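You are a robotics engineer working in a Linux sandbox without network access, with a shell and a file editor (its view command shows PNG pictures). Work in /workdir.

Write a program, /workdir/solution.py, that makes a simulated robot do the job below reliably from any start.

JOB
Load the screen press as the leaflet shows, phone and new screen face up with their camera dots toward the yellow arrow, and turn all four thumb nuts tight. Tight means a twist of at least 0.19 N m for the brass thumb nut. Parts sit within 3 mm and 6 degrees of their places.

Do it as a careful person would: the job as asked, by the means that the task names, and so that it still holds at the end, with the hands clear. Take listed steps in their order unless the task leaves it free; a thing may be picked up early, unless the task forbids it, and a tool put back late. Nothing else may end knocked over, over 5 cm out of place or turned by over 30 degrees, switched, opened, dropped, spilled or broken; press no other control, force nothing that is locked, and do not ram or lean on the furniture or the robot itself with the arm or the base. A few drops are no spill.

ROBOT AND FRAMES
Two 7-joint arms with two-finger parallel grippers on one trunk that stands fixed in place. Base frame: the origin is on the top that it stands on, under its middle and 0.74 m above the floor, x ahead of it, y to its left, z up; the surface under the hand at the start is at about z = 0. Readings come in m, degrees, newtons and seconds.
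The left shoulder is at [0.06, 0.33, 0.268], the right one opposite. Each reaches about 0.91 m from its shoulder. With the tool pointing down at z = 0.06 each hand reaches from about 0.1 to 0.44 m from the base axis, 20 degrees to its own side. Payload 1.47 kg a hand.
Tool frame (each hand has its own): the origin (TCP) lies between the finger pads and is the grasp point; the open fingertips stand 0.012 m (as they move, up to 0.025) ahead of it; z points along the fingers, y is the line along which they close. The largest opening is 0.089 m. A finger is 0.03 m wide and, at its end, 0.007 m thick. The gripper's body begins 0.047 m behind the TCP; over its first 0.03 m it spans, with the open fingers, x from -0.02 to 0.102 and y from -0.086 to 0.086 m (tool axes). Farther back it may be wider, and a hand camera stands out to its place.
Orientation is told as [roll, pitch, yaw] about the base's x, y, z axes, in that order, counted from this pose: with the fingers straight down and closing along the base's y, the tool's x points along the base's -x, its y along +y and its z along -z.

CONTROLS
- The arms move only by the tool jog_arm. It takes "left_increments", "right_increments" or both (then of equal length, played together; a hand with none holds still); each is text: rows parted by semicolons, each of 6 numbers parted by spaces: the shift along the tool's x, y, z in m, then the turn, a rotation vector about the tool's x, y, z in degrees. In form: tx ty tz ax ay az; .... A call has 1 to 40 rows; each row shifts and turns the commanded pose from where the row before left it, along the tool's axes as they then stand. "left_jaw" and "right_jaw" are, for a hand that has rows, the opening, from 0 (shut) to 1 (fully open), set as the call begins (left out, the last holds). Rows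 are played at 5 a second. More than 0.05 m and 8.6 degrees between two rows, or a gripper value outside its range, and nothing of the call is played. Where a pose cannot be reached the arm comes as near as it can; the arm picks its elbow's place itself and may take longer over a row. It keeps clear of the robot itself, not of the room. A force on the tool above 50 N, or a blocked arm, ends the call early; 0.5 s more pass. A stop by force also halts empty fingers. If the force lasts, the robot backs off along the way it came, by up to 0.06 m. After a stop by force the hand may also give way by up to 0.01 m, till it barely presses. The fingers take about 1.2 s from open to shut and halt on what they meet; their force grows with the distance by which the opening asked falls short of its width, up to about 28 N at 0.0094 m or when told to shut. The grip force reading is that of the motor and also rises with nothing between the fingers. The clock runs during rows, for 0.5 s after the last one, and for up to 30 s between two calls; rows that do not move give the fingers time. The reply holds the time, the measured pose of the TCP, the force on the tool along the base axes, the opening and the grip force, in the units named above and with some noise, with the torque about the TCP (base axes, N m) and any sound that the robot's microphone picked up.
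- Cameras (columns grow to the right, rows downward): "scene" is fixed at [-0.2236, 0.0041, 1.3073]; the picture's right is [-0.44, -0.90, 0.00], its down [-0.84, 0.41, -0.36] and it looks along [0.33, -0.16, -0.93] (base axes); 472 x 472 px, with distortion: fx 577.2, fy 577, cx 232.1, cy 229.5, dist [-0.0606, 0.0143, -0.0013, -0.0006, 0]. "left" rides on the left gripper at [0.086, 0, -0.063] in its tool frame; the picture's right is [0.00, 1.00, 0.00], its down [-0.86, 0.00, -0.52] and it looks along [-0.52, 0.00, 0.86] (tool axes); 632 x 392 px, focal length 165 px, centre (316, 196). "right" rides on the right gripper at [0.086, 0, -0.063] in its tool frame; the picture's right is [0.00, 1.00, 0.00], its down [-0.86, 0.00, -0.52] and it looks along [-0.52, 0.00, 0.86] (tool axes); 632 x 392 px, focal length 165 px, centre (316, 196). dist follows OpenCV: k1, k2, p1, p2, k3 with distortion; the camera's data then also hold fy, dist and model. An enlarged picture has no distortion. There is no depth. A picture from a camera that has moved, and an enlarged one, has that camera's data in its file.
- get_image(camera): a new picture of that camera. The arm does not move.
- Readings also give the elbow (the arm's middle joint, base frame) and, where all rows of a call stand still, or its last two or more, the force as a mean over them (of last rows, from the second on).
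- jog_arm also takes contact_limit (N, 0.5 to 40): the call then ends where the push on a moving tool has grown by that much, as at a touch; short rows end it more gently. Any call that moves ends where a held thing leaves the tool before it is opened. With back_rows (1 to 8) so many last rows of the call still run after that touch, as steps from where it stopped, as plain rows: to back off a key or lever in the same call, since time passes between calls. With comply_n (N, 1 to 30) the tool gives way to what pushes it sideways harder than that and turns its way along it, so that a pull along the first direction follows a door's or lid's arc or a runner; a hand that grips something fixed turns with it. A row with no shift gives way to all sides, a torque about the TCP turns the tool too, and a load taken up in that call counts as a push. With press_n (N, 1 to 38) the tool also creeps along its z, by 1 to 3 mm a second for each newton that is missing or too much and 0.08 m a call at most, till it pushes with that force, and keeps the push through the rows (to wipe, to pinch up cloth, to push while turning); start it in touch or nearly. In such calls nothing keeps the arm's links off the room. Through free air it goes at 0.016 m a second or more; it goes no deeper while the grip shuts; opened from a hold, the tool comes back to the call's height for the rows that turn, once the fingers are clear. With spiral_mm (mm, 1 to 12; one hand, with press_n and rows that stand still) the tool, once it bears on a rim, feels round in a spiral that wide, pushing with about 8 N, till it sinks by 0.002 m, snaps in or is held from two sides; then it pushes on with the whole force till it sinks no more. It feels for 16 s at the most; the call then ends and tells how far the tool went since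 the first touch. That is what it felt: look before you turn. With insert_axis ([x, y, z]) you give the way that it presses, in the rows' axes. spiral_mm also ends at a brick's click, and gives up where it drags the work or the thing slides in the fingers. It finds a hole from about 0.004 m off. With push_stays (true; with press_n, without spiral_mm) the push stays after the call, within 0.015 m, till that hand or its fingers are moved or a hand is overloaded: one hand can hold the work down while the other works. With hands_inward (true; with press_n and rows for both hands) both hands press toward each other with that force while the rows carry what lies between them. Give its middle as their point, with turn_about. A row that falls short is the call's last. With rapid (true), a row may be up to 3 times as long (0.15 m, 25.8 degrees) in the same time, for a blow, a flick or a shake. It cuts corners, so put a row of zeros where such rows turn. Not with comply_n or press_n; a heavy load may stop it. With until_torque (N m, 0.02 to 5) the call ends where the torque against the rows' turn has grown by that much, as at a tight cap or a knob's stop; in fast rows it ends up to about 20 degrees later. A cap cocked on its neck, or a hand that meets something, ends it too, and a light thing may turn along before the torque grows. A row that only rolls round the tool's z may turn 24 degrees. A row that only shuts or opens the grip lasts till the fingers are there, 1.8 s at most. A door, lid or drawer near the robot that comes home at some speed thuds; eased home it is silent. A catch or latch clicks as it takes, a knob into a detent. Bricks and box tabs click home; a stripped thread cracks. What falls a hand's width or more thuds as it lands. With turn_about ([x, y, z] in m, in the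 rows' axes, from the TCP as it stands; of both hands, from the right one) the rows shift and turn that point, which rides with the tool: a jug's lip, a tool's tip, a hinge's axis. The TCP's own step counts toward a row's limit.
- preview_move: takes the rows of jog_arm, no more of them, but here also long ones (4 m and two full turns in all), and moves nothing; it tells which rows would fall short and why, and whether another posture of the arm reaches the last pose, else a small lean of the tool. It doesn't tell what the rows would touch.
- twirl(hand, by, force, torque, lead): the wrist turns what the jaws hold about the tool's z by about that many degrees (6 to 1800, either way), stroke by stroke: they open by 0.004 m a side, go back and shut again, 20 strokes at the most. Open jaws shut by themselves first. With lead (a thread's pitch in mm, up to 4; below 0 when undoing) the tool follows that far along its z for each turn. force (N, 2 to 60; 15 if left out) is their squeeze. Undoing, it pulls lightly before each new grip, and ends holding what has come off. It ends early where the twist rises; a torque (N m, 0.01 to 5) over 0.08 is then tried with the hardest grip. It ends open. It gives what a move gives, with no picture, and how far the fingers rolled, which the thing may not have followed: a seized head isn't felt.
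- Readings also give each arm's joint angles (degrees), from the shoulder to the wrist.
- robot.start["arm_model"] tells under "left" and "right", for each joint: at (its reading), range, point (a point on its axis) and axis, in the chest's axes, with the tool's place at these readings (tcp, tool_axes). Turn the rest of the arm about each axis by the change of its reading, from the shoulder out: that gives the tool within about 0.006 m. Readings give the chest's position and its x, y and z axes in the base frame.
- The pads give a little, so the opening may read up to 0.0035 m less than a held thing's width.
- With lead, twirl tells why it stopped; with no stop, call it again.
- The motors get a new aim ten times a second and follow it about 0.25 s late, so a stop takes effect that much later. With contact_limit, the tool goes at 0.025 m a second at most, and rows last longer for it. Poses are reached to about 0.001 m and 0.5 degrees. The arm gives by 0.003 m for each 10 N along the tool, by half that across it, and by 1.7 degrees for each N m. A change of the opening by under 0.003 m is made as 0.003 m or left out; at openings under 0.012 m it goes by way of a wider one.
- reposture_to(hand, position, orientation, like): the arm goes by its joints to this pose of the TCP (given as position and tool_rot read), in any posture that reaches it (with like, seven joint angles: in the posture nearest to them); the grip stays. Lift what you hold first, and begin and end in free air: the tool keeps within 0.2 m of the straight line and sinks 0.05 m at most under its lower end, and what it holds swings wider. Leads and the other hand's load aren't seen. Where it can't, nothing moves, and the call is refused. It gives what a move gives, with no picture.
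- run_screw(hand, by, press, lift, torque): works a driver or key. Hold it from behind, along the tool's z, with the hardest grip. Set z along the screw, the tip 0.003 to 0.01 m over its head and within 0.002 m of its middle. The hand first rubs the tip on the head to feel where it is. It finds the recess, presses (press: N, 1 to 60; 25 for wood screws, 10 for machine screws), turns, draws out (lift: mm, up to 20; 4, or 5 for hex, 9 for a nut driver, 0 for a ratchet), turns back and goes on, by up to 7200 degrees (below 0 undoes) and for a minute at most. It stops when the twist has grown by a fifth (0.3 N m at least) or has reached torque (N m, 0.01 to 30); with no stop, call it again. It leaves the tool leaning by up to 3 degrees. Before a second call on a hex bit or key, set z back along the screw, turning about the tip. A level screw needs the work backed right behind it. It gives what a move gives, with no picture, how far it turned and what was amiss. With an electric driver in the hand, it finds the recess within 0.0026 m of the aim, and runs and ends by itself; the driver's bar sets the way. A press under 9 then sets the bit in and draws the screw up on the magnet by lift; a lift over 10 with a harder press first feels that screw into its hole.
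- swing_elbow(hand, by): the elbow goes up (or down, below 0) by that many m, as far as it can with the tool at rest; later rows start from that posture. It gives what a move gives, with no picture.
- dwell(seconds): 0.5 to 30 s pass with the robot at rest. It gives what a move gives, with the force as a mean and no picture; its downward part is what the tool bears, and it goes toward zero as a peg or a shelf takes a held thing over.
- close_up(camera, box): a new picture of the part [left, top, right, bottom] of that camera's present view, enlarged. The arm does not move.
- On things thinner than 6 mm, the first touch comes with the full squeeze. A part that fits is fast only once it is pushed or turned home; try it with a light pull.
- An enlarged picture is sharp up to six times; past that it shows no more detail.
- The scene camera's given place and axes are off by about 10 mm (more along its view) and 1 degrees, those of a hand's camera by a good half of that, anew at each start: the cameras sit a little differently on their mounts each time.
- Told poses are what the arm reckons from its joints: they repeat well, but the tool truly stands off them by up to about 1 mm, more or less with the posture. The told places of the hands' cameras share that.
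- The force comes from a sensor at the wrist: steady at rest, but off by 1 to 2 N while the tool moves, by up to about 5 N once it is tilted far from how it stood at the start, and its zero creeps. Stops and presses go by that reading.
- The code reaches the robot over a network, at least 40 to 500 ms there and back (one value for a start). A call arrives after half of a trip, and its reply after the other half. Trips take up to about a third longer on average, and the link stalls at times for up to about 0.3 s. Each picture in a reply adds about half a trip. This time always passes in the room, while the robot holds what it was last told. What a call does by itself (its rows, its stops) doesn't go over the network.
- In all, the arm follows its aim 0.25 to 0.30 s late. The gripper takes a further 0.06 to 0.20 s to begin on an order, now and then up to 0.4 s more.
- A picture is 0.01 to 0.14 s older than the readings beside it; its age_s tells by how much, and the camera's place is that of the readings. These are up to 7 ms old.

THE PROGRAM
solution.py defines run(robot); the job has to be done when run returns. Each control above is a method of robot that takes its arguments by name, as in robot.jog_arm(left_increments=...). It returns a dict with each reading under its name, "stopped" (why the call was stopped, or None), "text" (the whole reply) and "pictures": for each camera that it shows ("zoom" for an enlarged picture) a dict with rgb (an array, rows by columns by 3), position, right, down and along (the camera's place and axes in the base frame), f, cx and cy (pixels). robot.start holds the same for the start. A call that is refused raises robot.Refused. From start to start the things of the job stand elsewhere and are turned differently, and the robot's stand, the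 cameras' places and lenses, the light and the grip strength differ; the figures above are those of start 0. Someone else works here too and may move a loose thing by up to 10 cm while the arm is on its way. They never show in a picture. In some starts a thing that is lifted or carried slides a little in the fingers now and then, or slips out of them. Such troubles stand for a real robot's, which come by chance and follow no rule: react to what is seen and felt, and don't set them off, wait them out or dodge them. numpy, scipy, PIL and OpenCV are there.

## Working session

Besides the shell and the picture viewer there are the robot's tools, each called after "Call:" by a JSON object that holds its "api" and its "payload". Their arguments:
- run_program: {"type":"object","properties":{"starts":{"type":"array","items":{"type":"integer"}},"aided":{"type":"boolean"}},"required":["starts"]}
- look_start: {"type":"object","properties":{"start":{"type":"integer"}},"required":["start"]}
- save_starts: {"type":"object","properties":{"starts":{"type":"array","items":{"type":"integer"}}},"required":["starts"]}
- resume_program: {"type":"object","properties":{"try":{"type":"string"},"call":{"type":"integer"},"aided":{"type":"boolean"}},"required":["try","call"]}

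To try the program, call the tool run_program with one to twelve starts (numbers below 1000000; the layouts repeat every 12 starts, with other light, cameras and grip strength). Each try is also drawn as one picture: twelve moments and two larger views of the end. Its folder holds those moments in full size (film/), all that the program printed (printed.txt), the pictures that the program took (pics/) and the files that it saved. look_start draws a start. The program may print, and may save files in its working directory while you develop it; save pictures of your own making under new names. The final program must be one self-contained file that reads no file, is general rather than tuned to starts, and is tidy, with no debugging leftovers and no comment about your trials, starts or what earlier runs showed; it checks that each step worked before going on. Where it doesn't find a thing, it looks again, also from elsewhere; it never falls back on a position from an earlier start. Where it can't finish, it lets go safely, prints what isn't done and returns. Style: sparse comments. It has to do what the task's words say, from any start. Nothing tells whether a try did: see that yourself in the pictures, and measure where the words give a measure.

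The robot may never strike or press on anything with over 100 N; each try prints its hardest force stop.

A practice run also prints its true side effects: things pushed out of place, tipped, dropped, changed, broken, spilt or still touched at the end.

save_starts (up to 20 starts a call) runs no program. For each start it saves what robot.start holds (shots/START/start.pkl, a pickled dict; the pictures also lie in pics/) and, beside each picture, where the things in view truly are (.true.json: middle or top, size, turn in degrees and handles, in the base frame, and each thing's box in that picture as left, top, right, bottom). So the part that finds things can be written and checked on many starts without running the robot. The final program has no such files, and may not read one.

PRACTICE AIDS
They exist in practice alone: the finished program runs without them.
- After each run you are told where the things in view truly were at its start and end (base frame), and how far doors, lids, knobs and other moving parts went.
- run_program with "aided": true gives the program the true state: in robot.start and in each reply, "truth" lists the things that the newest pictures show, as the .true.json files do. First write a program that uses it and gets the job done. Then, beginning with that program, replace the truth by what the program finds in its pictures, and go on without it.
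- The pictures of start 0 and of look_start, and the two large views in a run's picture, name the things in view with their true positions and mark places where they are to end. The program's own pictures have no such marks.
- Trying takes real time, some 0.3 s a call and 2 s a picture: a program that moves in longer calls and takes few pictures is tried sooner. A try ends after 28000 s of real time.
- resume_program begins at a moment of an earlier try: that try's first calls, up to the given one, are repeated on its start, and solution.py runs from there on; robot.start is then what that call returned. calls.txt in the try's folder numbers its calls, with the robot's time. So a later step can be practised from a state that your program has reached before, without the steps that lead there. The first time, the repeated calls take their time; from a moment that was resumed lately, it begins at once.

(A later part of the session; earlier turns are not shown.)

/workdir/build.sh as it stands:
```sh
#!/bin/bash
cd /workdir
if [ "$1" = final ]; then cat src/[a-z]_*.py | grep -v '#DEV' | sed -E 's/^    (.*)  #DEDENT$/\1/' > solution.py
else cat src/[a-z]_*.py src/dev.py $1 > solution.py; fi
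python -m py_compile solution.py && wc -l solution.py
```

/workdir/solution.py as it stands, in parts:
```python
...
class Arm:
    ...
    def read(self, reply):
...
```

```bash
cd /workdir && sed -n 520,1042p src/e_job.py
```

```text
                  if other.kind in (PRESS, *SHEETS) and other.top < part.foot + .0015 and other.covers(part)]
        return max([TRAY * (part.foot > TRAY / 2)] + layers)

    def grip_plans(self, part, place):
        """The ways to grip a part: first those by which it can go straight to its place, or can be stood up."""
        choices, floor = self.choices(part.p), self.floor_under(part)
        if not part.toppled:
            for leans, (arm, wrists) in itertools.product([(0,), SMALL_LEANS], choices[:3]):
                for way in itertools.islice(self.grips(arm, part, plain_grips(part, leans, floor), wrists, .002), 8):
                    if not place or any(self.seatings(arm, squared(part.seen_from(way)), place)):
                        yield way
        elif not any(np.linalg.norm((way.p - part.p)[:2]) < .05 for way in self.missed):
            for arm, wrists in choices:
                yield from self.grips(arm, part, righting_grips(part), wrists, .002)
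        poses = [*(lifting_grips(part) if part.toppled else plain_grips(part, LARGE_LEANS, floor)), *pinches(part)]
        for arm, wrists in choices:
            yield from self.grips(arm, part, poses, wrists, -.002 if part.astray or part.tries > 2 else .002)

    def reach(self, ways, what, *strokes):
        """Go above the first of some ways that the robot can take, and from whose end it can make these strokes."""
        for way in itertools.islice(ways, 40):
            arm = way.arm
            arm.other.park()
            if arm.held is None and abs(arm.jaw - way.opening) > .002:
                arm.grip(way.opening)
            try:
                arm.travel(Pose(hover_over(way.p, way.R), way.R), way.q, [above(way.p, way.R), way.p, *(way.p + s for s in strokes)])
                return way
            except Unreachable:
                self.blocked.append(way)
        raise Unreachable('there is no way to ' + what)

    # -------- picking up

    def examine(self, arm, part):
        """Bring the pose of a part up to date by a look from two sides; returns the views."""
        kind = part.kind
        TAG[0] = 'hover ' + kind.name  #DEV
        views = [arm.eye.look(part.p, zoom_for(kind, False))] + arm.second_sight(part.p, zoom_for(kind, False))
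        found = [new for new in recognise(views, self.room, [kind], self.fixtures(arm)) if new.covers(part)]
        seen = best_of(found) if found else refine(part, views, .005)
        log('  seen', arm.name, seen.p.round(4), ((seen.p - part.p) * 1e3).round(1), round(seen.match, 2), len(views), len(found))  #DEV
        if seen.match < .55 or not looks_right(views[0], seen) and not found:
            raise self.mislay(part, 'the %s is not where it was')
        part.p, part.R, part.match = seen.p, seen.R, seen.match
        return views

    def aim_closely(self, way, part, views):
        """Take a last look at a part from just above; returns the way to grip it, corrected by that."""
        arm, kind = way.arm, part.kind
        arm.go(hover_over(way.p, way.R, part.top + .035), way.R)
        TAG[0] = 'near ' + kind.name  #DEV
        view = arm.eye.look(part.p, zoom_for(kind, True))
        check = fit(part, [view], .004, (.01, .01, .0005, 0, 0, .2))
        seen = fit(part, views + [view], .002, (.003, .003, .0005, 0, 0, .1))
        log('  near', arm.polar(arm.pose)[3:].round(), ((check.p - part.p) * 1e3).round(1), round(check.match, 2), ((seen.p - part.p) * 1e3).round(1), round(seen.match, 2), arm.q.round())  #DEV
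        if check.match < .45 or np.linalg.norm((check.p - part.p)[:2]) > .003:
            raise self.mislay(part, 'the %s has moved')
        spin = np.eye(3) if kind.round else seen.R @ part.R.T
        way = way._replace(p=seen.p + spin @ (way.p - part.p), R=spin @ way.R)
        part.p, part.R = seen.p, seen.R
        return way

    def pick(self, part, place):
        """Take a part up; returns the hand that holds it. One that lies astray has just been looked at from all sides."""
        kind, views = part.kind, []
        part.tries += 1
        log(kind.name, part.p.round(3), part.R[:, 2].round(2), round(part.match, 2), 'try', part.tries, 'call', CALLS[0])  #DEV
        for _ in range(4):
            way = self.reach(self.grip_plans(part, place), 'grip the ' + kind.name)
            arm = way.arm
            if part.astray or part.tries > 2:
                if arm.feel_down(above(way.p, way.R), way.R, 5):
                    self.missed.append(way)
                    raise self.mislay(part, 'the hand meets something above the %s')
                break
            if views and views[0].eye is arm.eye:
                way = self.aim_closely(way, part, views)
                break
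            views = self.examine(arm, part)
        else:
            raise Trouble('neither hand gets at the %s' % kind.name)
        self.take(way, part)
        self.loose.remove(part)
        TAG[0] = 'gripped ' + kind.name  #DEV
        if not kind.round:
            arm.first_sight = arm.sight_held()
            arm.allow_for(arm.held, arm.first_sight, .004)
            self.in_doubt |= arm.press.covers(part) and bool(self.fitted)
        arm.rise()
        return arm

    def take(self, way, part):
        """Go down round a part, feeling for the ground where the fingertips come near it, and close the fingers."""
        arm, p, R = way[:3]
        held = part.seen_from(way)
        width, thin = span(held), part.kind.height < THIN
        arm.settle(above(p, R, (arm.p - p) @ way_up(p, R)), R, .0004)
        growth = max(0, lowest_point(way, arm.opening) - lowest_point(way, width))
        probing = part.astray and lowest_point(way, width) < part.foot + .002
        if part.astray: log('  take', arm.name, arm.polar(arm.pose)[3:].round(), (held.p * 1e3).round(1), round(width, 4), round(arm.opening, 4), probing, arm.q.round())  #DEV
        if arm.feel_down(above(p, R, -(growth + .004) * probing), R, 4, .002 if part.astray else .03):
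            rise = (arm.p - p) @ way_up(p, R) + growth + (-.0007 if thin else .0004)
            log('   touched', round(rise * 1e3, 1), ((arm.p - p) * 1e3).round(1), arm.force.round(1))  #DEV
            p = above(p, R, rise)
            held = part.seen_from(Pose(p, R)) if rise > .0015 else held
            if not bites(held, .0008):
                self.missed.append(way)
                raise self.mislay(part, 'the fingers meet something beside the %s')
        elif probing:
            p = p + (.0008, 0, -.0012)[part.tries % 3] * UP
        arm.settle(p, R)
        arm.grip(width - (.0065 if thin else .0095))
        if not -.004 < arm.opening - width < .0018 + .002 * part.tilted:
            log('   opening', arm.opening)  #DEV
            arm.grip(way.opening)
            self.missed.append(way)
            raise self.mislay(part, 'the fingers do not close on the %s')
        arm.hold(squared(held))

    # -------- sliding

    def is_stuck(self, part):
        """Whether a part has withstood two more tries at gripping it."""
        return part.tries % 3 == 2 and (part.astray or part.tries > 3)

    def strokes(self, part):
        """Shifts that take a part clear of its neighbours without running it into any, the best first."""
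        press, kind, ring = self.left.press, part.kind, circle(1, count=160)
        others = [other for other in self.obstacles(self.left) if other is not part and np.linalg.norm(other.p - part.p) < .25]
        rim = part.at(kind.hull if kind.round else ring / np.abs(ring).max(1)[:, None] * [kind.length / 2, kind.width / 2, 0])
        below = part.p * [1, 1, 0] + BED / 2 * UP
        on_press = part.foot > BED - .005 and press.distance(below) < 0
        tall = [other for other in others if other.kind not in (RIB, BOARD) and other.top > (BED + .001) * on_press]

        uphill = part.R[:, 1] * np.sign(part.R[2, 1]) * (abs(part.R[2, 1]) > .07 and kind in SHEETS)

        def gaps(P, parts):
            return np.min([trunk_distance(P) / 4, self.room.distance(P) / 4] + [other.distance(P) for other in parts], 0)

        found = []
        for way in map(level, heading(part.R[:, 0]) + np.arange(0, 360, 22.5)):
            front = rim[part.distance(rim + .002 * way) > part.distance(rim) + .0006]
            least = np.minimum(gaps(front, others), 0) - .001
            for length in np.arange(.004, .085, .004):
                off_press = press.distance(below + length * way) > max(-.005, press.distance(below) + .001)
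                if on_press and off_press or (gaps(front + length * way, others) < least).any():
                    break
                room = gaps((rim + length * way) * [1, 1, 0] + (BED * on_press + .004) * UP, tall)
                crowding = np.sqrt(np.mean(np.maximum(.024 - room, 0) ** 2))
                leaning = np.interp(length * way @ uphill, [-.045, -.01, 0, .022], [0, .006, .006, 0])
                found.append((crowding + leaning + length / 25 + self.random.normal(0, .0004), length * way))
        return [stroke for _, stroke in sorted(found, key=lambda pair: pair[0]) if np.linalg.norm(stroke) > .007]

    def slidings(self, part, stroke, pushing):
        """The ways to bring the fingertips to a part for a stroke."""
        others = [other for other in self.obstacles(self.left) if other is not part]
        options = []
        for cost, (p, R) in pushes(part, stroke, self.floor_under(part)) if pushing else touches(part, stroke):
            gaps = [finger_room(Pose(p + share * stroke, R), 0, others) for share in (0, .35, .7)]
            if min(gaps) > .0004:
                options.append((cost - min(*gaps, .008) * 500, Pose(p, R), .001))
        for arm, wrists in self.choices(part.p):
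            yield from (way for way in self.ranked(arm, options, wrists)
                        if arm.approach(Pose(way.p + stroke, way.R), way.opening, wrists))

    def nudge(self, part):
        """Slide a part that the fingers cannot get round: push it from behind, or else drag it by a light press on its top."""
        part.tries += 1
        for stroke, pushing in itertools.product(self.strokes(part)[:12], (True, False)):
            with contextlib.suppress(Unreachable):
                arm, p, R = self.reach(self.slidings(part, stroke, pushing), 'slide it', stroke)[:3]
                break
        else:
            raise Unreachable('there is no way to slide the ' + part.kind.name)
        self.loose.remove(part)
        self.expect(part.kind, part.p + stroke, part.tries)
        self.in_doubt |= arm.press.covers(part) and bool(self.fitted)
        log('NUDGE', part.kind.name, 'push' if pushing else 'drag', part.p.round(3), stroke.round(3), arm.name, arm.polar(arm.pose)[3:].round(), 'call', CALLS[0])  #DEV
        met = arm.feel_down(above(p, R), R) or arm.feel_down(above(p, R, -.002 if pushing else -.008), R, 2, .002)
        log('   met', met, ((arm.p - p) * 1e3).round(1), arm.force.round(1))  #DEV
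        if pushing and arm.p[2] < p[2] + .004:
            arm.move(arm.p + .0006 * UP)
            arm.move(arm.p + stroke + .002 * unit(stroke), step=.0022, contact_limit=6)
        elif met and not pushing and arm.p[2] < p[2] + .012:
            arm.move(arm.p + stroke, step=.0022, press_n=3, insert_axis=(-R[2]).tolist())
        log('   slid', ((arm.p - p) * 1e3).round(1), arm.force.round(1), arm.q.round(), [l[:60] for l in arm.reply['text'].split('\n') if 'short' in l or 'reach' in l])  #DEV
        arm.rise()

    # -------- setting down

    def is_bare(self, patch):
        """Whether some points lie on open bench, away from the robot's columns and off the trays."""
        gaps = [part.distance(patch) for part in self.loose + [self.left.press]] + [self.room.leaflet_distance(patch) - .01]
        gaps += [rest.distance(patch + RISER * UP) - .004 for rest in self.rests]
        gaps += [post_distance(patch, base, .15, 1) for base in SHOULDER.values()]
        tones = (view.sample(view.pixel(patch)) for view in self.overview if view.sees(patch).all())
        return np.min(gaps) > .008 and any((np.linalg.norm(some[:, 1:], axis=1) > .18).mean() < .03 for some in tones)

    def free_spots(self, arm, kind):
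        """Places and headings for a part on the bench some way apart, those on the arm's side of the press first."""
        grid = np.array([[x, y, 0] for x in np.linspace(-1, 1, 13) for y in np.linspace(-1, 1, 7)])
        grid *= np.maximum([kind.length / 2 + .005, kind.width / 2 + .018, 0], .028)
        spots = [np.array([x, y, 0]) for x in np.arange(.18, .44, .02) for y in np.arange(-.66, .26, .02)]
        middle, used = .7 * HOME[arm.name] + .3 * arm.press.p, [way.p * [1, 1, 0] for way in self.missed]
        spots.sort(key=lambda spot: np.linalg.norm(spot - middle))
        for spot, angle in itertools.product(spots, (0,) if kind.round else (0, 90)):
            if all(np.linalg.norm(spot - p) > .055 for p in used) and self.is_bare(spot + grid @ turn(UP, angle)):
                used.append(spot)
                yield spot, angle

    def set_downs(self, arm):
        """The ways to put the held part on a free rest of its size, to stand it on the bench, or else to lay it there."""
        held, kind, others = arm.held, arm.held.kind, self.obstacles(arm)
        rests = [standing(kind, rest.p, heading(rest.R[:, 0]) + angle) for rest in self.rests for angle in (0, 180)
                 if abs(rest.kind.width - kind.width) < .001 and not any(rest.covers(part) for part in self.loose)]
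        rests.sort(key=lambda rest: np.linalg.norm(rest.p - SHOULDER[arm.name]) + 2 * np.linalg.norm(rest.p - arm.press.p))
        spots = list(itertools.islice(self.free_spots(arm, kind), 12))
        present = arm.wrists_of(arm.q)
        for tilt, choosy in ((0, False), (90, True), (90, False), (180, False))[:4 if kind.round else 1]:
            height = (kind.width if tilt == 90 else kind.height) / 2
            targets = rests + [Part(kind, spot + height * UP, turn(UP, angle + back) @ turn([0, 1, 0], tilt))
                               for spot, angle in spots for back in (0, 180)[:1 if kind.round else 2]]
            for wrists, target in itertools.product((present, PLAIN if present is FOLDED else FOLDED), targets):
                ways = self.placings(arm, held, target if kind.round else edge_first(target, held), others, wrists)
                yield from itertools.islice((way for way in ways if not choosy or self.can_right(held.within(way))), 3)

    def can_right(self, part):
        return any(any(self.grips(arm, part, righting_grips(part), arm.usual, .005)) for arm in self.arms)

    def set_aside(self, arm):
        """Put the held part down, to be gripped anew."""
        kind = arm.held.kind
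        way = self.reach(self.set_downs(arm), 'set the %s down' % kind.name)
        arm.go(above(way.p, way.R), way.R)
        if not arm.feel_down(above(way.p, way.R, .005), way.R, 3, .004):
            arm.feel_down(above(way.p, way.R, -.004), way.R, 2, .001)
        log('  aside', arm.name, arm.held.within(way).p.round(3), arm.held.within(way).R[:, 2].round(2), arm.polar(arm.pose)[3:].round(), ((arm.p - way.p) * 1e3).round(1), arm.force.round(1), 'call', CALLS[0])  #DEV
        self.expect(kind, arm.held.within(way).p)
        arm.release(way.opening + .003)

    def turn_over(self, giver):
        """Pass the held sheet to the other hand, which takes it from its far side; returns that hand."""
        taker, held, kind = giver.other, giver.held, giver.held.kind
        wide, toward = kind.width + .02, MEETING_HEADING + 180 * (giver is self.left)
        fingers = -held.p @ held.R[:, 0]
        aim = [fingers - math.copysign(.038, fingers), 0, kind.height / 2 + .005]
        for R, side in itertools.product((tool_axes(toward, -70), tool_axes(toward + 180, 70)), (0, 180)):
            shown = Part(kind, MEETING, R @ held.R)
            far = shown.R @ turn([1, 0, 0], 180) @ tool_axes(side, -40)
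            poses = Pose(MEETING - R @ held.p, R), grip_pose(shown, far, shown.at(aim), -FINGER / 2, 0)
            waits = [Pose(p - .09 * axes[:, 2], axes) for p, axes in poses]
            postures = [arm.posture(pair, arm.usual, wide) for arm, *pair in zip((giver, taker), waits, poses)]
            if far[2, 2] < -.2 and all(q is not None for q in postures):
                break
        else:
            raise Unreachable('the hands cannot meet')
        taker.park()
        taker.grip(wide)
        for arm, wait, q in zip((giver, taker), waits, postures):
            arm.travel(wait, q)
        log('  meeting', [(a.polar(a.pose)[3:].round(), a.q.round()) for a in (giver, taker)], aim)  #DEV
        giver.go(*poses[0])
        if not taker.feel_down(*poses[1], 5):
            taker.settle(*poses[1], .0005)
            taker.grip(kind.width - .0095)
        log('  passing', ((taker.p - poses[1].p) * 1e3).round(1), taker.opening, taker.force, giver.force)  #DEV
        passed = abs(taker.opening - kind.width + .001) < .003
        (giver if passed else taker).grip(wide)
        if passed:
            taker.hold(Part(kind, MEETING, shown.R @ turn([1, 0, 0], 180)).seen_from(poses[1]))
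            giver.hold(None)
        for arm, wait in zip((giver, taker), waits):
            arm.go(*wait)
        if not passed:
            raise Trouble('the other hand does not get the %s' % kind.name)
        return taker

    def seat(self, arm, place):
        """Bring the held part home and let go of it."""
        kind = place.kind
        for attempt in range(3):
            way = self.reach(self.seatings(arm, arm.held, place), 'seat the ' + kind.name)
            TAG[0] = 'carried ' + kind.name  #DEV
            slid, moved = arm.has_slid(), not self.press_stands(arm)
            if moved:
                self.find_press_again(arm)
            if slid or moved:
                way = self.reach(self.seatings(arm, arm.held, place), 'seat the ' + kind.name)
            p, R = way.p + .0012 * bool(attempt) * level(180 * attempt + 45), way.R
            entry = max(GUIDE_TOPS.get(kind, BED + .021) - arm.held.within(way).foot, 0) + SLIDE + .002
            arm.go(p + (entry + .003) * UP, R)
            arm.settle(p + entry * UP, R, .0004)
            if self.lower(arm, p, R):
                log('  seated', round(heading(R[:, 0])), arm.q.round())  #DEV
                return arm.release(way.opening)
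            arm.rise()
        self.in_doubt = True
        raise Trouble('the %s does not go in' % kind.name)

    def lower(self, arm, p, R):
        """Lower a held part, feeling for its way in; tells whether it got home, given that it may have slid."""
        kind, aim = arm.held.kind, p - .004 * UP
        arm.rest()
        idle = arm.force
        for _ in range(4):
            met = arm.feel_down(aim, R)
            if not arm.grips_still():
                raise Trouble('the %s has slipped out' % kind.name)
            push = (arm.force - idle) * [1, 1, 0]
            log('   lower', met, ((arm.p - p) * 1e3).round(1), (arm.force - idle).round(1))  #DEV
            if kind is BAR and arm.p[2] - p[2] < .012:
                arm.feel_down(p, R, 2, .001)  # it is on its studs, and feeling round would drag the plate
                break
            if met and kind not in SHEETS and arm.p[2] - p[2] > .0005:
                arm.jog([np.zeros(6)] * 2, press_n=8, spiral_mm=5, insert_axis=(-arm.R[2]).tolist())
                log('   spiral', ((arm.p - p) * 1e3).round(1), arm.force.round(1), str(arm.reply['stopped'])[30:60])  #DEV
                break
            if arm.p[2] - p[2] < .003 or np.linalg.norm(push) < .6:
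                break
            aim[:2] = arm.p[:2] + .0008 * unit(push)[:2]
            arm.move(np.r_[aim[:2], arm.p[2] + .001], R)
        return arm.p[2] - p[2] < SLIDE

    # -------- checking

    def sits(self, arm, target):
        """Whether the camera shows a part at a pose."""
        TAG[0] = 'check ' + target.kind.name  #DEV
        views = [arm.eye.look(target.p, zoom_for(target.kind, False))]
        return is_shown(target, views) or is_shown(target, views + arm.second_sight(target.p, zoom_for(target.kind, False)))

    def audit(self):
        """Look whether the pegs and the top layer are still in, and whether the next part has gone in by itself."""
        arm = min(self.arms, key=lambda arm: np.linalg.norm(arm.p - arm.press.p))
        self.find_press_again(arm)
        TAG[0] = 'audit'  #DEV
        views = [view for side in heading(arm.press.R[:, 0]) + np.array([180, 270, 0, 90])
                 for view in self.look_round(arm, arm.press.p, side, .13, (.05, .025, 0))]

        def shown(place):
            target = self.landing(arm, place)
            return peg_shows(target, views) if place.kind is PEG else any(is_shown(target, [view]) for view in views)

        free = not any(place.kind is BAR for place in self.fitted)
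        layers = [place for place in self.fitted if place.kind in SHEETS and free]
        out = [place for place in layers[-1:] if not shown(place)]
        pegs = [place for place in self.fitted if place.kind is PEG and not shown(place)]
        if pegs and free:
            self.loose += [place.within(arm.press) for place in layers if place not in out]
            out = layers
        out += pegs
        log('AUDIT', len(views), [(place.kind.name, place.p.round(3)) for place in out])  #DEV
        self.fitted, self.in_doubt = [place for place in self.fitted if place not in out], False
        self.clues += [Clue(place.kind, arm.press.p, WIDE, 0) for place in out]
        due = self.todo[0]
        if not out and self.lacks(due.kind) > 0 and shown(due):
            self.loose.append(self.landing(arm, due))

    # -------- tightening

    def turnings(self, nut):
        """The ways to put the fingers round a nut on its stud, those that leave room for long strokes first."""
        for arm in sorted(self.arms, key=lambda arm: np.linalg.norm(arm.p - arm.press.p)):
            p = nut.within(arm.press).p + (.0055 - NUT.height / 2 + tip_depth(NUT.width)) * UP
            ways = [arm.approach(Pose(p, tool_axes(-side)), NUT.width + .011, arm.usual[:1]) for side in range(0, 360, 10)]
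            strokes = []
            for k, way in enumerate(ways):
                ahead = [ways[(k + n) % 36] for n in range(22)]
                room = len(list(itertools.takewhile(lambda pair: all(pair) and abs(pair[0].q[6] - pair[1].q[6]) < 30,
                                                    zip(ahead, ahead[1:]))))
                if room > 8:
                    strokes.append((arm.effort(Pose(p, way.R)) - room, k))
            yield from (ways[k] for _, k in sorted(strokes)[:4])

    def tighten(self, nut):
        """Turn a nut down till its twist is reached. Less is asked for once the fingers keep slipping."""
        way = self.reach(self.turnings(nut), 'turn a thumb nut')
        if not self.press_stands(way.arm):
            self.find_press_again(way.arm)
            way = self.reach(self.turnings(nut), 'turn a thumb nut')
        arm = way.arm
        arm.go(way.p + .018 * UP, way.R)
        if arm.feel_down(way.p, way.R, 4):
            raise Trouble('the fingers do not get round a thumb nut')
        for twist in TWISTS:
            arm.settle(way.p, way.R, .0004)
            reply = arm.read(self.robot.twirl(hand=arm.name, by=1080, force=15, torque=twist, lead=1.))
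            log('   twirl', twist, round(heading(way.R[:, 0])), ((arm.p - way.p) * 1e3).round(1), arm.q.round(), [line for line in reply['text'].split('\n') if line.startswith(('fingers', 'strokes', 'stopped'))], reply['t'], arm.torque)  #DEV
            arm.grip(way.opening)
            if 'torque asked' in reply['text']:
                arm.rise()
                if not self.sits(arm, nut.within(arm.press)):
                    raise Trouble('a thumb nut stops short of its bar')
                return
            if 'on nothing' in reply['text']:
                break
            arm.roll(30 - (heading(way.R[:, 0]) - heading(arm.R[:, 0]) + 30) % 360)
        raise Trouble('a thumb nut does not get tight')

    # -------- the course of the work

    def recover(self, trouble):
        """After a trouble, get both hands free and up, and note what has been dropped."""
        for arm in self.arms:
            if self.fitted and arm.p[2] < .1 and not isinstance(trouble, Unreachable):
                self.in_doubt |= arm.press.distance(arm.p * [1, 1, 0]) < .02
            if arm.held and not arm.grips_still():
                log('LOST', arm.held.kind.name, arm.p)  #DEV
                self.last_seen[arm.held.kind] = arm.p
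                self.clues.insert(0, Clue(arm.held.kind, arm.p, WIDE, 0))
                arm.hold(None)
            arm.rise()
            if arm.held:
                self.set_aside(arm)

    def persist(self, step, *arguments):
        """Try a step till it has worked; returns its result."""
        trouble = None
        for _ in range(10):
            try:
                if trouble:
                    self.recover(trouble)
                return step(*arguments)
            except (Trouble, self.robot.Refused) as error:
                log('TROUBLE', error)  #DEV
                trouble = error
        raise Hopeless(trouble)

    def fit_part(self, place):
        """Fetch a part and bring it to a place, or to where it can be gripped better."""
        parts = [part for part in self.loose if part.kind is place.kind]
        part = min(parts, key=lambda part: part.tries // 3 + (-.5 if part.astray else part.match < .62) + part.p[1] / 10)
        if self.is_stuck(part):
            return self.nudge(part)
        arm = self.pick(part, None if part.face_down else place)
        if part.face_down:
            return self.set_aside(self.turn_over(arm) if abs(arm.held.R[1, 2]) < .2 else arm)
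        if not any(self.seatings(arm, arm.held, place)):
            return self.set_aside(arm)
        self.seat(arm, place)
        target = self.landing(arm, place)
        if not self.sits(arm, target):
            self.in_doubt = True
            return self.expect(place.kind, target.p)
        self.enter(place)
        if place.kind is SLEEVE and self.todo[0].kind is BAR:
            self.in_doubt |= not all(self.sits(arm, top.within(arm.press)) for top in self.fitted if top.kind is PLATE)

    def clear_away(self, part):
        if self.is_stuck(part):
            return self.nudge(part)
        self.set_aside(self.pick(part, None))

    def enter(self, place):
        """Count a place as filled, a nut once it is tight. The last nut may have eased the others."""
        if place.kind is NUT:
            earlier = [other for other in self.fitted if other.kind is NUT]
            for nut in [place] + earlier * (len(earlier) == NUT.count - 1):
                self.persist(self.tighten, nut)
        self.fitted.append(place)
        self.blocked, self.missed, self.searches[place.kind] = [], [], 0

    def advance(self):
        """Do the one thing that is due next."""
        due, arm = self.todo[0], self.left
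        self.dismissed += [part for part in self.loose if part.tries > PATIENCE]
        self.loose = [part for part in self.loose if part.tries <= PATIENCE]
        self.clues = [clue for clue in self.clues if self.lacks(clue.kind) > 0]
        home = [(part, place) for part, place in itertools.product(self.loose, self.todo)
                if part.kind is place.kind is due.kind and not part.face_down and is_near(part, self.landing(arm, place))]
        on_press = [part for part in self.loose if arm.press.distance(part.p * [1, 1, 0]) < .001]
        strays = [part for part in on_press if part.kind is not due.kind or part.kind in SHEETS]
        if self.clues:
            self.follow_up(self.clues[0])
        elif home:
            self.loose.remove(home[0][0])
            self.enter(home[0][1])
        elif strays:
            self.clear_away(max(strays, key=lambda part: part.p[2]))
        elif self.in_doubt and not on_press:
            self.audit()
        elif not any(part.kind is due.kind for part in self.loose):
            self.search(due.kind)
        else:
            self.fit_part(due)

    def work(self):
        if not restore(self):  #DEV
            self.persist(self.survey)  #DEDENT
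        for _ in range(12 * len(self.places)):
            snapshot(self)  #DEV
            self.persist(self.advance)
            if not self.todo:
                return
        raise Hopeless('the work makes no headway')

    def stand_clear(self):
        """Put down what is still held, and take the hands away."""
        for arm in self.arms:
            with contextlib.suppress(Trouble, self.robot.Refused):
                if arm.held:
                    arm.rise()
                    self.set_aside(arm)
            with contextlib.suppress(Trouble, self.robot.Refused):
                if arm.held:
                    arm.feel_down(arm.p * [1, 1, 0], arm.R)
                    arm.release(arm.opening + .01)
                arm.rise()
                arm.park()


def run(robot):
    robot = Counted(robot)  #DEV
    job = Job(robot)
    try:
        job.work()
    except Hopeless as reason:
        left = collections.Counter(place.kind.name for place in job.todo)
        print('Stopped: %s. Not done: %s.' % (reason, ', '.join('%d x %s' % (n, name) for name, n in left.items())))
    finally:  #DEV
        dump()  #DEV
    job.stand_clear()
```

```bash
cd /workdir && ./build.sh final && grep -nE 'TAG|KEPT|CALLS|log\(|REFUSAL|keep\(|snapshot|restore|truth|DEV|DEDENT|open\(' solution.py; python -m pyflakes solution.py 2>/dev/null || echo "no pyflakes"; python - <<'E'
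import ast,re
s=open('/workdir/solution.py').read()
t=ast.parse(s)
names=set()
for n in ast.walk(t):
    if isinstance(n,(ast.FunctionDef,ast.ClassDef)): names.add(n.name)
for n in t.body:
    if isinstance(n,ast.Assign):
        for x in ast.walk(n):
            if isinstance(x,ast.Name) and isinstance(x.ctx,ast.Store): names.add(x.id)
    if isinstance(n,(ast.Import,ast.ImportFrom)):
        for a in n.names: names.add(a.asname or a.name)
for n in sorted(names):
    c=len(re.findall(r'\b'+re.escape(n)+r'\b',s))
    if c<2: print('unused',n)
E
grep -n '#' solution.py | head -40
```

```text
2129 solution.py
479:        logs = np.log(cv2.GaussianBlur(self.rgb * self.eye.gains, (0, 0), .7) + 8)
no pyflakes
unused map_coordinates
67:# ---------------------------------------------------------------- kinematics
419:# ---------------------------------------------------------------- cameras
512:# ---------------------------------------------------------------- shapes and their outlines
723:# ---------------------------------------------------------------- the press
827:# ---------------------------------------------------------------- finding things
1131:# ---------------------------------------------------------------- grips
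1386:# ---------------------------------------------------------------- the job
1458:    # -------- looking round
1590:    # -------- planning
1669:    # -------- picking up
1748:    # -------- sliding
1814:    # -------- setting down
1931:                arm.feel_down(p, R, 2, .001)  # it is on its studs, and feeling round would drag the plate
1942:    # -------- checking
1974:    # -------- tightening
2014:    # -------- the course of the work
```

```bash
cd /workdir && cat src/c_parts.py
```

```text
# ---------------------------------------------------------------- shapes and their outlines

def circle(radius, z=0., count=24):
    return np.array([radius * level(360 * k / count) + z * UP for k in range(count)])


def solid(*profile):
    return np.concatenate([circle(radius, z) for radius, z in profile])


def slab(length, width, corner, *heights):
    rim = [corner * level(a) + np.sign(level(quarter + 45)) * [length / 2 - corner, width / 2 - corner, 0]
           for quarter in range(0, 360, 90) for a in range(quarter, quarter + 91, 30)]
    return np.concatenate([rim + z * UP for z in heights])


class Kind:
    """A sort of part. Its hull is round its middle, with z up; `hue` is its angle in the plane of the tones."""

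    def __init__(self, name, count, hull, hue=None, rest=0., label=None):
        self.name, self.count, self.hull, self.hue, self.rest, self.label = name, count, hull, hue, rest, label
        self.length, self.width, self.height = np.ptp(hull, axis=0)
        self.round, self.rests = self.length < 1.1 * self.width, (rest,) if rest else (0, TRAY)
        self.tint = None if hue is None else np.r_[0, level(hue)[:2]]
        ends = hull[hull[:, 1] > self.width / 2 - 1e-6]
        line = np.linspace(ends.min(0), ends.max(0), 25)
        self.flanks = np.array([line * UP if self.round else line * [1, s, 0] + self.height / 2 * UP for s in (1, -1)])


def sheet(name, height, hue=None, label=None):
    return Kind(name, 1, slab(.124, .058, .008, -height / 2, height / 2), hue, RISER, label)


GREEN, BLUE, PURPLE, RED, ORANGE, TAN, BRASS, YELLOW = -178, -127, -37, 35, 60, 65, 77, 84
LIGHT = np.array([1., 0, 0])
TRAY, RISER, BED = .005, .013, .016
CAMERA_DOT = circle(.0046) + [.0517, 0, 0]
PEG = Kind('red peg', 4, solid((.003, -.0155), (.004, -.0145), (.004, .0105), (.0022, .0155)), RED)
SLEEVE = Kind('white sleeve', 4, solid((.007, -.0125), (.007, .0125)))
NUT = Kind('thumb nut', 4, solid((.006, -.0065), (.0132, -.0025), (.0132, .0065)), BRASS)
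TOKEN = Kind('job token', 1, solid((.013, -.0025), (.013, .0025)), ORANGE, RISER)
BAR = Kind('cross bar', 2, slab(.118, .018, .003, -.004, .004), GREEN, RISER)
MAT = sheet('bed mat', .003, BLUE)
PHONE = sheet('phone', .008, label=(-.049, 0, ORANGE))
SCREEN = sheet('new screen', .002, label=(.054, -.019, RED))
PAD = sheet('cushion pad', .004, YELLOW)
PLATE = sheet('pressure plate', .008)
BACKS = {PHONE: sheet('back of the phone', PHONE.height, PURPLE), SCREEN: sheet('back of the screen', SCREEN.height, TAN)}
BACKS[SCREEN].tint = None
BAR_ON_FACE = Kind('cross bar on its face', 2, BAR.hull, GREEN)
BAR_ON_EDGE = Kind('cross bar on its edge', 2, slab(BAR.length, BAR.height, .001, -BAR.width / 2, BAR.width / 2), GREEN)
RING = Kind('ring', 4, circle(.0062), RED)
RIB = Kind('rib', 2, slab(.04, .008, .001, TRAY - RISER, 0))
BOARD = Kind('tray', 1, slab(.124, .054, .004, -TRAY, 0))
SHEETS, GREY_SHEETS = (MAT, PHONE, SCREEN, PAD, PLATE), (PHONE, SCREEN, PLATE)
KINDS = *SHEETS, BAR, PEG, SLEEVE, NUT, TOKEN


class Part:
    """A part at a pose."""

    def __init__(self, kind, p, R=np.eye(3)):
        self.kind, self.p, self.R = kind, np.array(p, float), R
        self.match, self.tries, self.face_down = 0., 0, False

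    def at(self, P):
        return self.p + np.asarray(P) @ self.R.T

    def within(self, frame):
        """This part, given in the frame of another part or of a tool, in the base frame."""
        return Part(self.kind, frame.p + frame.R @ self.p, frame.R @ self.R)

    def seen_from(self, frame):
        return Part(self.kind, (self.p - frame.p) @ frame.R, frame.R.T @ self.R)

    @property
    def upright(self):
        return self.R[2, 2] > .7

    @property
    def tilted(self):
        return self.R[2, 2] < .9992

    @property
    def toppled(self):
        return self.kind.round and not self.upright

    @property
    def astray(self):
        """Whether it lies otherwise than parts are laid out."""
        return self.tilted or self.face_down or min(abs(self.foot - rest) for rest in self.kind.rests) > .0022

    @property
    def foot(self):
        return self.at(self.kind.hull)[:, 2].min()

    @property
    def top(self):
        return self.at(self.kind.hull)[:, 2].max()

    def edges(self):
        """Convex sets of points whose outline shows, each with the tones that fall across it (None for any)."""
        kind, top = self.kind, math.copysign(self.kind.height / 2, self.R[2, 2])
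        if kind is SLEEVE and abs(self.R[2, 2]) > .5:
            return [(kind.hull, None), (circle(.007, top), None), (circle(.0035, top), None)]
        if kind is NUT and abs(self.R[2, 2]) > .7:
            return [(kind.hull, kind.tint), (circle(.003, top), -LIGHT)]
        rim = kind.hull[kind.hull[:, 2] > 0] if kind in (PHONE, PLATE, BAR) else kind.hull
        return [(rim, kind.tint)] + [(CAMERA_DOT + kind.height / 2 * UP, LIGHT)] * bool(kind.label)

    def distance(self, P):
        kind = self.kind
        d = (P - self.p) @ self.R - (kind.hull[:, 2].max() - kind.height / 2) * UP
        if kind.round:
            return post_distance(np.abs(d), np.zeros(2), kind.width / 2, kind.height / 2)
        return box_distance(d, 0, np.array([kind.length, kind.width, kind.height]) / 2)

    def share_of(self, other):
        """How much of another part's place on the bench this one takes."""
        P = other.at(np.r_[other.kind.hull * .7, np.zeros((1, 3))])
        return (self.distance(P * [1, 1, 0] + self.p * UP) < 1e-6).mean()

    def covers(self, other):
        return self.share_of(other) + other.share_of(self) > 0


def is_near(part, target):
    """Whether a part sits well within the bounds of its place."""
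    turned = min(angle_of(part.R @ turn(UP, a) @ target.R.T) for a in (0, 180 * (not part.kind.label)))
    return np.linalg.norm(part.p - target.p) < .0025 and (part.upright if part.kind.round else turned < 3.5)


def outline(view, P, count):
    """Points spread along the outline of a convex body, and its outward directions in the picture."""
    order = cv2.convexHull(view.pixel(P).astype(np.float32), returnPoints=False)[:, 0]
    P = P[np.r_[order, order[0]]]
    sides = np.diff(view.pixel(P), axis=0) + 1e-9
    run = np.r_[0, np.cumsum(np.linalg.norm(sides, axis=1))]
    at = (np.arange(count) + .5) / count * run[-1]
    points = np.stack([np.interp(at, run, column) for column in P.T], 1)
    outward = unit(sides[np.searchsorted(run, at) - 1][:, ::-1] * [1, -1])
    seen = view.sees(points)
    return points[seen], outward[seen]


def seek_edges(view, points, swell, outward, tint, reach):
    """How far along each direction the clearest edge lies, in pixels, and the height of its step."""
    grain = np.median(view.grain(points))
    blur, reach = max(1., .0002 / grain), max(2., reach / grain)
    t = np.arange(-int(2 * reach + 6 * blur), int(2 * reach + 6 * blur) + 1) / 2
    tones = view.sample(view.pixel(points)[:, None] + (t[:, None] + swell) * outward[:, None])
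    steps = -gaussian_filter1d(tones, 2 * blur, axis=1, order=1) * 7 * blur
    steps = np.linalg.norm(steps, axis=2) if tint is None else steps @ tint
    peaks = np.zeros_like(steps)
    peaks[:, 1:-1] = (steps[:, 1:-1] > steps[:, :-2]) & (steps[:, 1:-1] >= steps[:, 2:])
    merit = peaks * np.clip(steps, 0, .8) * np.clip(1.3 - (t / reach) ** 2, 0, None)
    k, row = merit[:, 1:-1].argmax(1) + 1, np.arange(len(points))
    a, b, c = steps[row, k - 1], steps[row, k], steps[row, k + 1]
    return t[k] + np.clip((a - c) / np.minimum(a - 2 * b + c, -1e-9), -1, 1) / 4, b * (merit[row, k] > 0)


STANDING = (.01, .01, .003, 0, 0, .2)


def fit(part, views, reach=.004, freedom=STANDING, axes=np.eye(3)):
    """The part moved onto its edges. `freedom` tells how far it may shift along and turn about `axes`."""
    loops = list(itertools.product(views, part.edges()))
    scales = np.r_[freedom, np.full(len(loops), .25)]
    x, fitted = np.zeros(len(scales)), Part(part.kind, part.p, part.R)
    for share in (1, .7, .4, .25, .25):
        rows = []
        for k, (view, (points, tint)) in enumerate(loops):
            points, outward = outline(view, fitted.at(points), 48)
            if len(points) < 6:
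                continue
            swell = x[6 + k] * scales[6 + k]
            miss, step = seek_edges(view, points, swell, outward, tint, reach * share)
            ways = [np.broadcast_to(a, points.shape) for a in axes.T] + [np.cross(a, points - fitted.p) for a in axes.T]
            slopes = ((view.pixel(points + 1e-5 * np.array(ways)) - view.pixel(points)) * outward).sum(2).T * 1e5
            slack = np.maximum(.8, .0003 / view.grain(points))
            rows.append(np.c_[miss / slack, step, np.c_[slopes, np.eye(len(loops))[[k] * len(points)]] / slack[:, None]])
        if not rows:
            return fitted
        rows = np.concatenate(rows)
        miss, step, J, change = rows[:, 0], rows[:, 1], rows[:, 2:] * scales, np.zeros(len(x))
        for width in (8, 4, 2, 1.5, 1.5):
            weight = np.clip(step / .3, 0, 1) / (1 + ((miss - J @ change) / width) ** 2) ** 2
            change = np.linalg.solve(J.T * weight @ J + np.eye(len(x)), J.T * weight @ miss - x)
        x += change
        fitted.p = part.p + axes @ (x * scales)[:3]
        fitted.R = Rotation.from_rotvec(axes @ (x * scales)[3:6]).as_matrix() @ part.R
    support = np.clip(step / .2 - .25, 0, 1) * np.exp(-((miss - J @ change) / 1.5) ** 2)
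    fitted.match = support.sum() / max(len(support), .75 * 48 * len(loops))
    return fitted


def has_hue(tones, hue, least=.55, spread=.16):
    along, across = np.moveaxis(tones[..., 1:] @ turn(UP, hue)[:2, :2], -1, 0)
    return (along > least) & (np.abs(across) < spread * along + .02)


def blobs(view, hue, z, least=.55):
    """Middle, length, width and heading of the patches of a hue, taken to lie at the height z."""
    mask = has_hue(view.tones, hue, least).astype(np.uint8)
    for contour in cv2.findContours(mask, cv2.RETR_EXTERNAL, cv2.CHAIN_APPROX_NONE)[0]:
        if len(contour) > 7:
            P = view.point(contour[:, 0].astype(float), z)
            middle, sides, angle = cv2.minAreaRect(P[:, :2].astype(np.float32) * 1000)
            yield np.r_[np.array(middle) / 1000, z], max(sides) / 1000, min(sides) / 1000, angle + 90 * (sides[1] > sides[0])


# ---------------------------------------------------------------- the press

HOLES = np.array([[-.0665, -.018, 0], [-.026, -.0335, 0], [.026, .0335, 0], [.0665, .018, 0]])
STUDS = np.array([[-.045, -.049, 0], [.045, -.049, 0], [-.045, .049, 0], [.045, .049, 0]])
STUD_TOP = .0625
PIN = np.array([-.08, .042, 0])
ARROW = np.array([.079, -.01, 0])
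PRESS = Kind('press', 1, slab(.19, .13, .008, -BED, 0))
STUD = Kind('stud', 4, solid((.003, BED - STUD_TOP), (.003, STUD_TOP - BED)))


def find_press(view):
    """The press, told by its four red rings and its yellow arrow, with the rings found; or None."""
    rings = np.array([p for p, length, _, _ in blobs(view, RED, BED, .22) if .008 < length < .022])
    best = None
    for a, b in itertools.permutations(rings, 2):
        scale = np.linalg.norm(a - b) / np.linalg.norm(HOLES[0] - HOLES[3])
        if abs(scale - 1) < .25:
            press = Part(PRESS, (a + b) / 2, turn(UP, heading(a - b) - heading(HOLES[0])))
            misses = np.linalg.norm(press.at(scale * HOLES)[:, None] - rings, axis=2)
            arrow = has_hue(view.sample(view.pixel(press.at(scale * ARROW + circle(.003, count=8)))), YELLOW - 3, .3)
            press.match = np.exp(-(misses.min(1) / .005) ** 2).mean()
            if arrow.mean() > .5 and press.match > (.7 if best is None else best[0].match):
                best = press, rings[misses.argmin(1)]
    return best


def find_ring(view, p):
    return fit(Part(RING, p), [view], .0012, (.003, .003, 0, 0, 0, 0))


def calibrate(eye, views):
    """Correct the camera from views of the press; returns the press as this arm's joints tell its place."""
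    found = [(view, *press) for view, press in zip(views, map(find_press, views)) if press]
    if len(found) < 3:
        raise Trouble('the %s camera does not make out the press' % eye.arm.name)
    sightings = [(view, hole, view.pixel(ring)) for view, _, rings in found for hole, ring in zip(HOLES, rings)]
    guess = found[0][1]

    def placed(x):
        eye.offset = x[:6]
        for view in views:
            view.correct()
        return Part(PRESS, guess.p + [x[6], x[7], 0], Rotation.from_rotvec(x[8:]).as_matrix() @ guess.R)

    def misses(x):
        press = placed(x)
        return np.concatenate([(view.pixel(press.at(hole)) - uv) / .4 for view, hole, uv in sightings]
                              + [x[:3] / .015, x[3:6] / .02, x[8:10] / .003])

    x = least_squares(misses, np.r_[eye.offset, np.zeros(5)], x_scale=.001, loss='soft_l1').x
    rings = [(view, hole, find_ring(view, placed(x).at(hole))) for view in views for hole in HOLES]
    sightings = [(view, hole, view.pixel(ring.p)) for view, hole, ring in rings if ring.match > .6]
    if len(sightings) < 12:
        raise Trouble('the views of the press disagree')
    x = least_squares(misses, x, x_scale=.001, loss='soft_l1').x
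    press = placed(x)
    log('calibrated', eye.arm.name, len(sightings), (x[:3] * 1e3).round(1), np.degrees(x[3:6]).round(2), press.p, round(heading(press.R[:, 0]), 2), np.degrees(x[8:10]).round(2), 'rms', (misses(x)[:-8].std() * .4).round(2))  #DEV
    calibrate.res = [(hole, view.point(uv, press.at(hole)[2]) - press.at(hole)) for view, hole, uv in sightings]  #DEV
    return Part(PRESS, press.p, turn(UP, heading(press.R[:, 0])))


class Marks:
    """The lettering and the arrow on the press, by which it can be found when its holes are covered."""
    BOXES = np.array([[[-.092, -.058], [-.077, .02]], [[.069, -.028], [.094, .008]]])
    CELL = .0004

    def __init__(self, press, views):
        self.patches = []
        for box in self.BOXES:
            seen = np.array([self.flat(view, press, box, 0, 1) for view in views])
            seen -= seen.mean((1, 2), keepdims=True)
            self.patches.append(np.median(seen / (seen.std((1, 2), keepdims=True) + .01), 0))

    def flat(self, view, press, box, reach, step):
        x, y = (low + self.CELL * step * np.arange(-reach, (high - low) / self.CELL / step + reach - .001) for low, high in box.T)
        P = press.at(np.dstack([*np.meshgrid(x, y, indexing='ij'), np.zeros((len(x), len(y)))]))
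        return cv2.GaussianBlur(view.sample(view.pixel(P))[..., 0], (0, 0), 1.2 / step ** .5)

    def scores(self, view, press, mark, reach, step=1):
        """How well a mark fits, for shifts of the press by up to `reach` cells each way."""
        light = self.flat(view, press, self.BOXES[mark], reach, step)
        light += np.random.default_rng(0).normal(0, .02, light.shape)
        return cv2.matchTemplate(light, self.patches[mark][::step, ::step].copy(), cv2.TM_CCOEFF_NORMED)

    def middle(self, press, mark):
        return press.at(np.r_[self.BOXES[mark].mean(0), 0])

    def confirm(self, view, press, mark):
        scores = self.scores(view, press, mark, 12)
        log('   mark', mark, (np.array(np.unravel_index(scores.argmax(), scores.shape)) - 12) * .4, scores.max().round(2))  #DEV
        return scores[8:-8, 8:-8].max() > max(.58, scores.max() - .01)

    def locate(self, views, press):
        """The press, sought round a guess; its match is that of the less clear mark."""
        for reach, step, angles in (110, 3, np.arange(-90, 90, 2)), (8, 1, np.arange(-2.4, 2.5, .2)):
            found = []
            for angle in angles:
                turned = Part(PRESS, press.p, press.R @ turn(UP, angle))
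                both = np.array([np.max([self.scores(view, turned, mark, reach, step) for view in views], 0) for mark in (0, 1)])
                k = np.unravel_index(both.sum(0).argmax(), both.shape[1:])
                turned.p, turned.match = turned.at(np.r_[np.array(k) - reach, 0] * step * self.CELL), both[:, k[0], k[1]].min()
                found.append((both[:, k[0], k[1]].sum(), turned))
            press = max(found, key=lambda pair: pair[0])[1]
        return press
```

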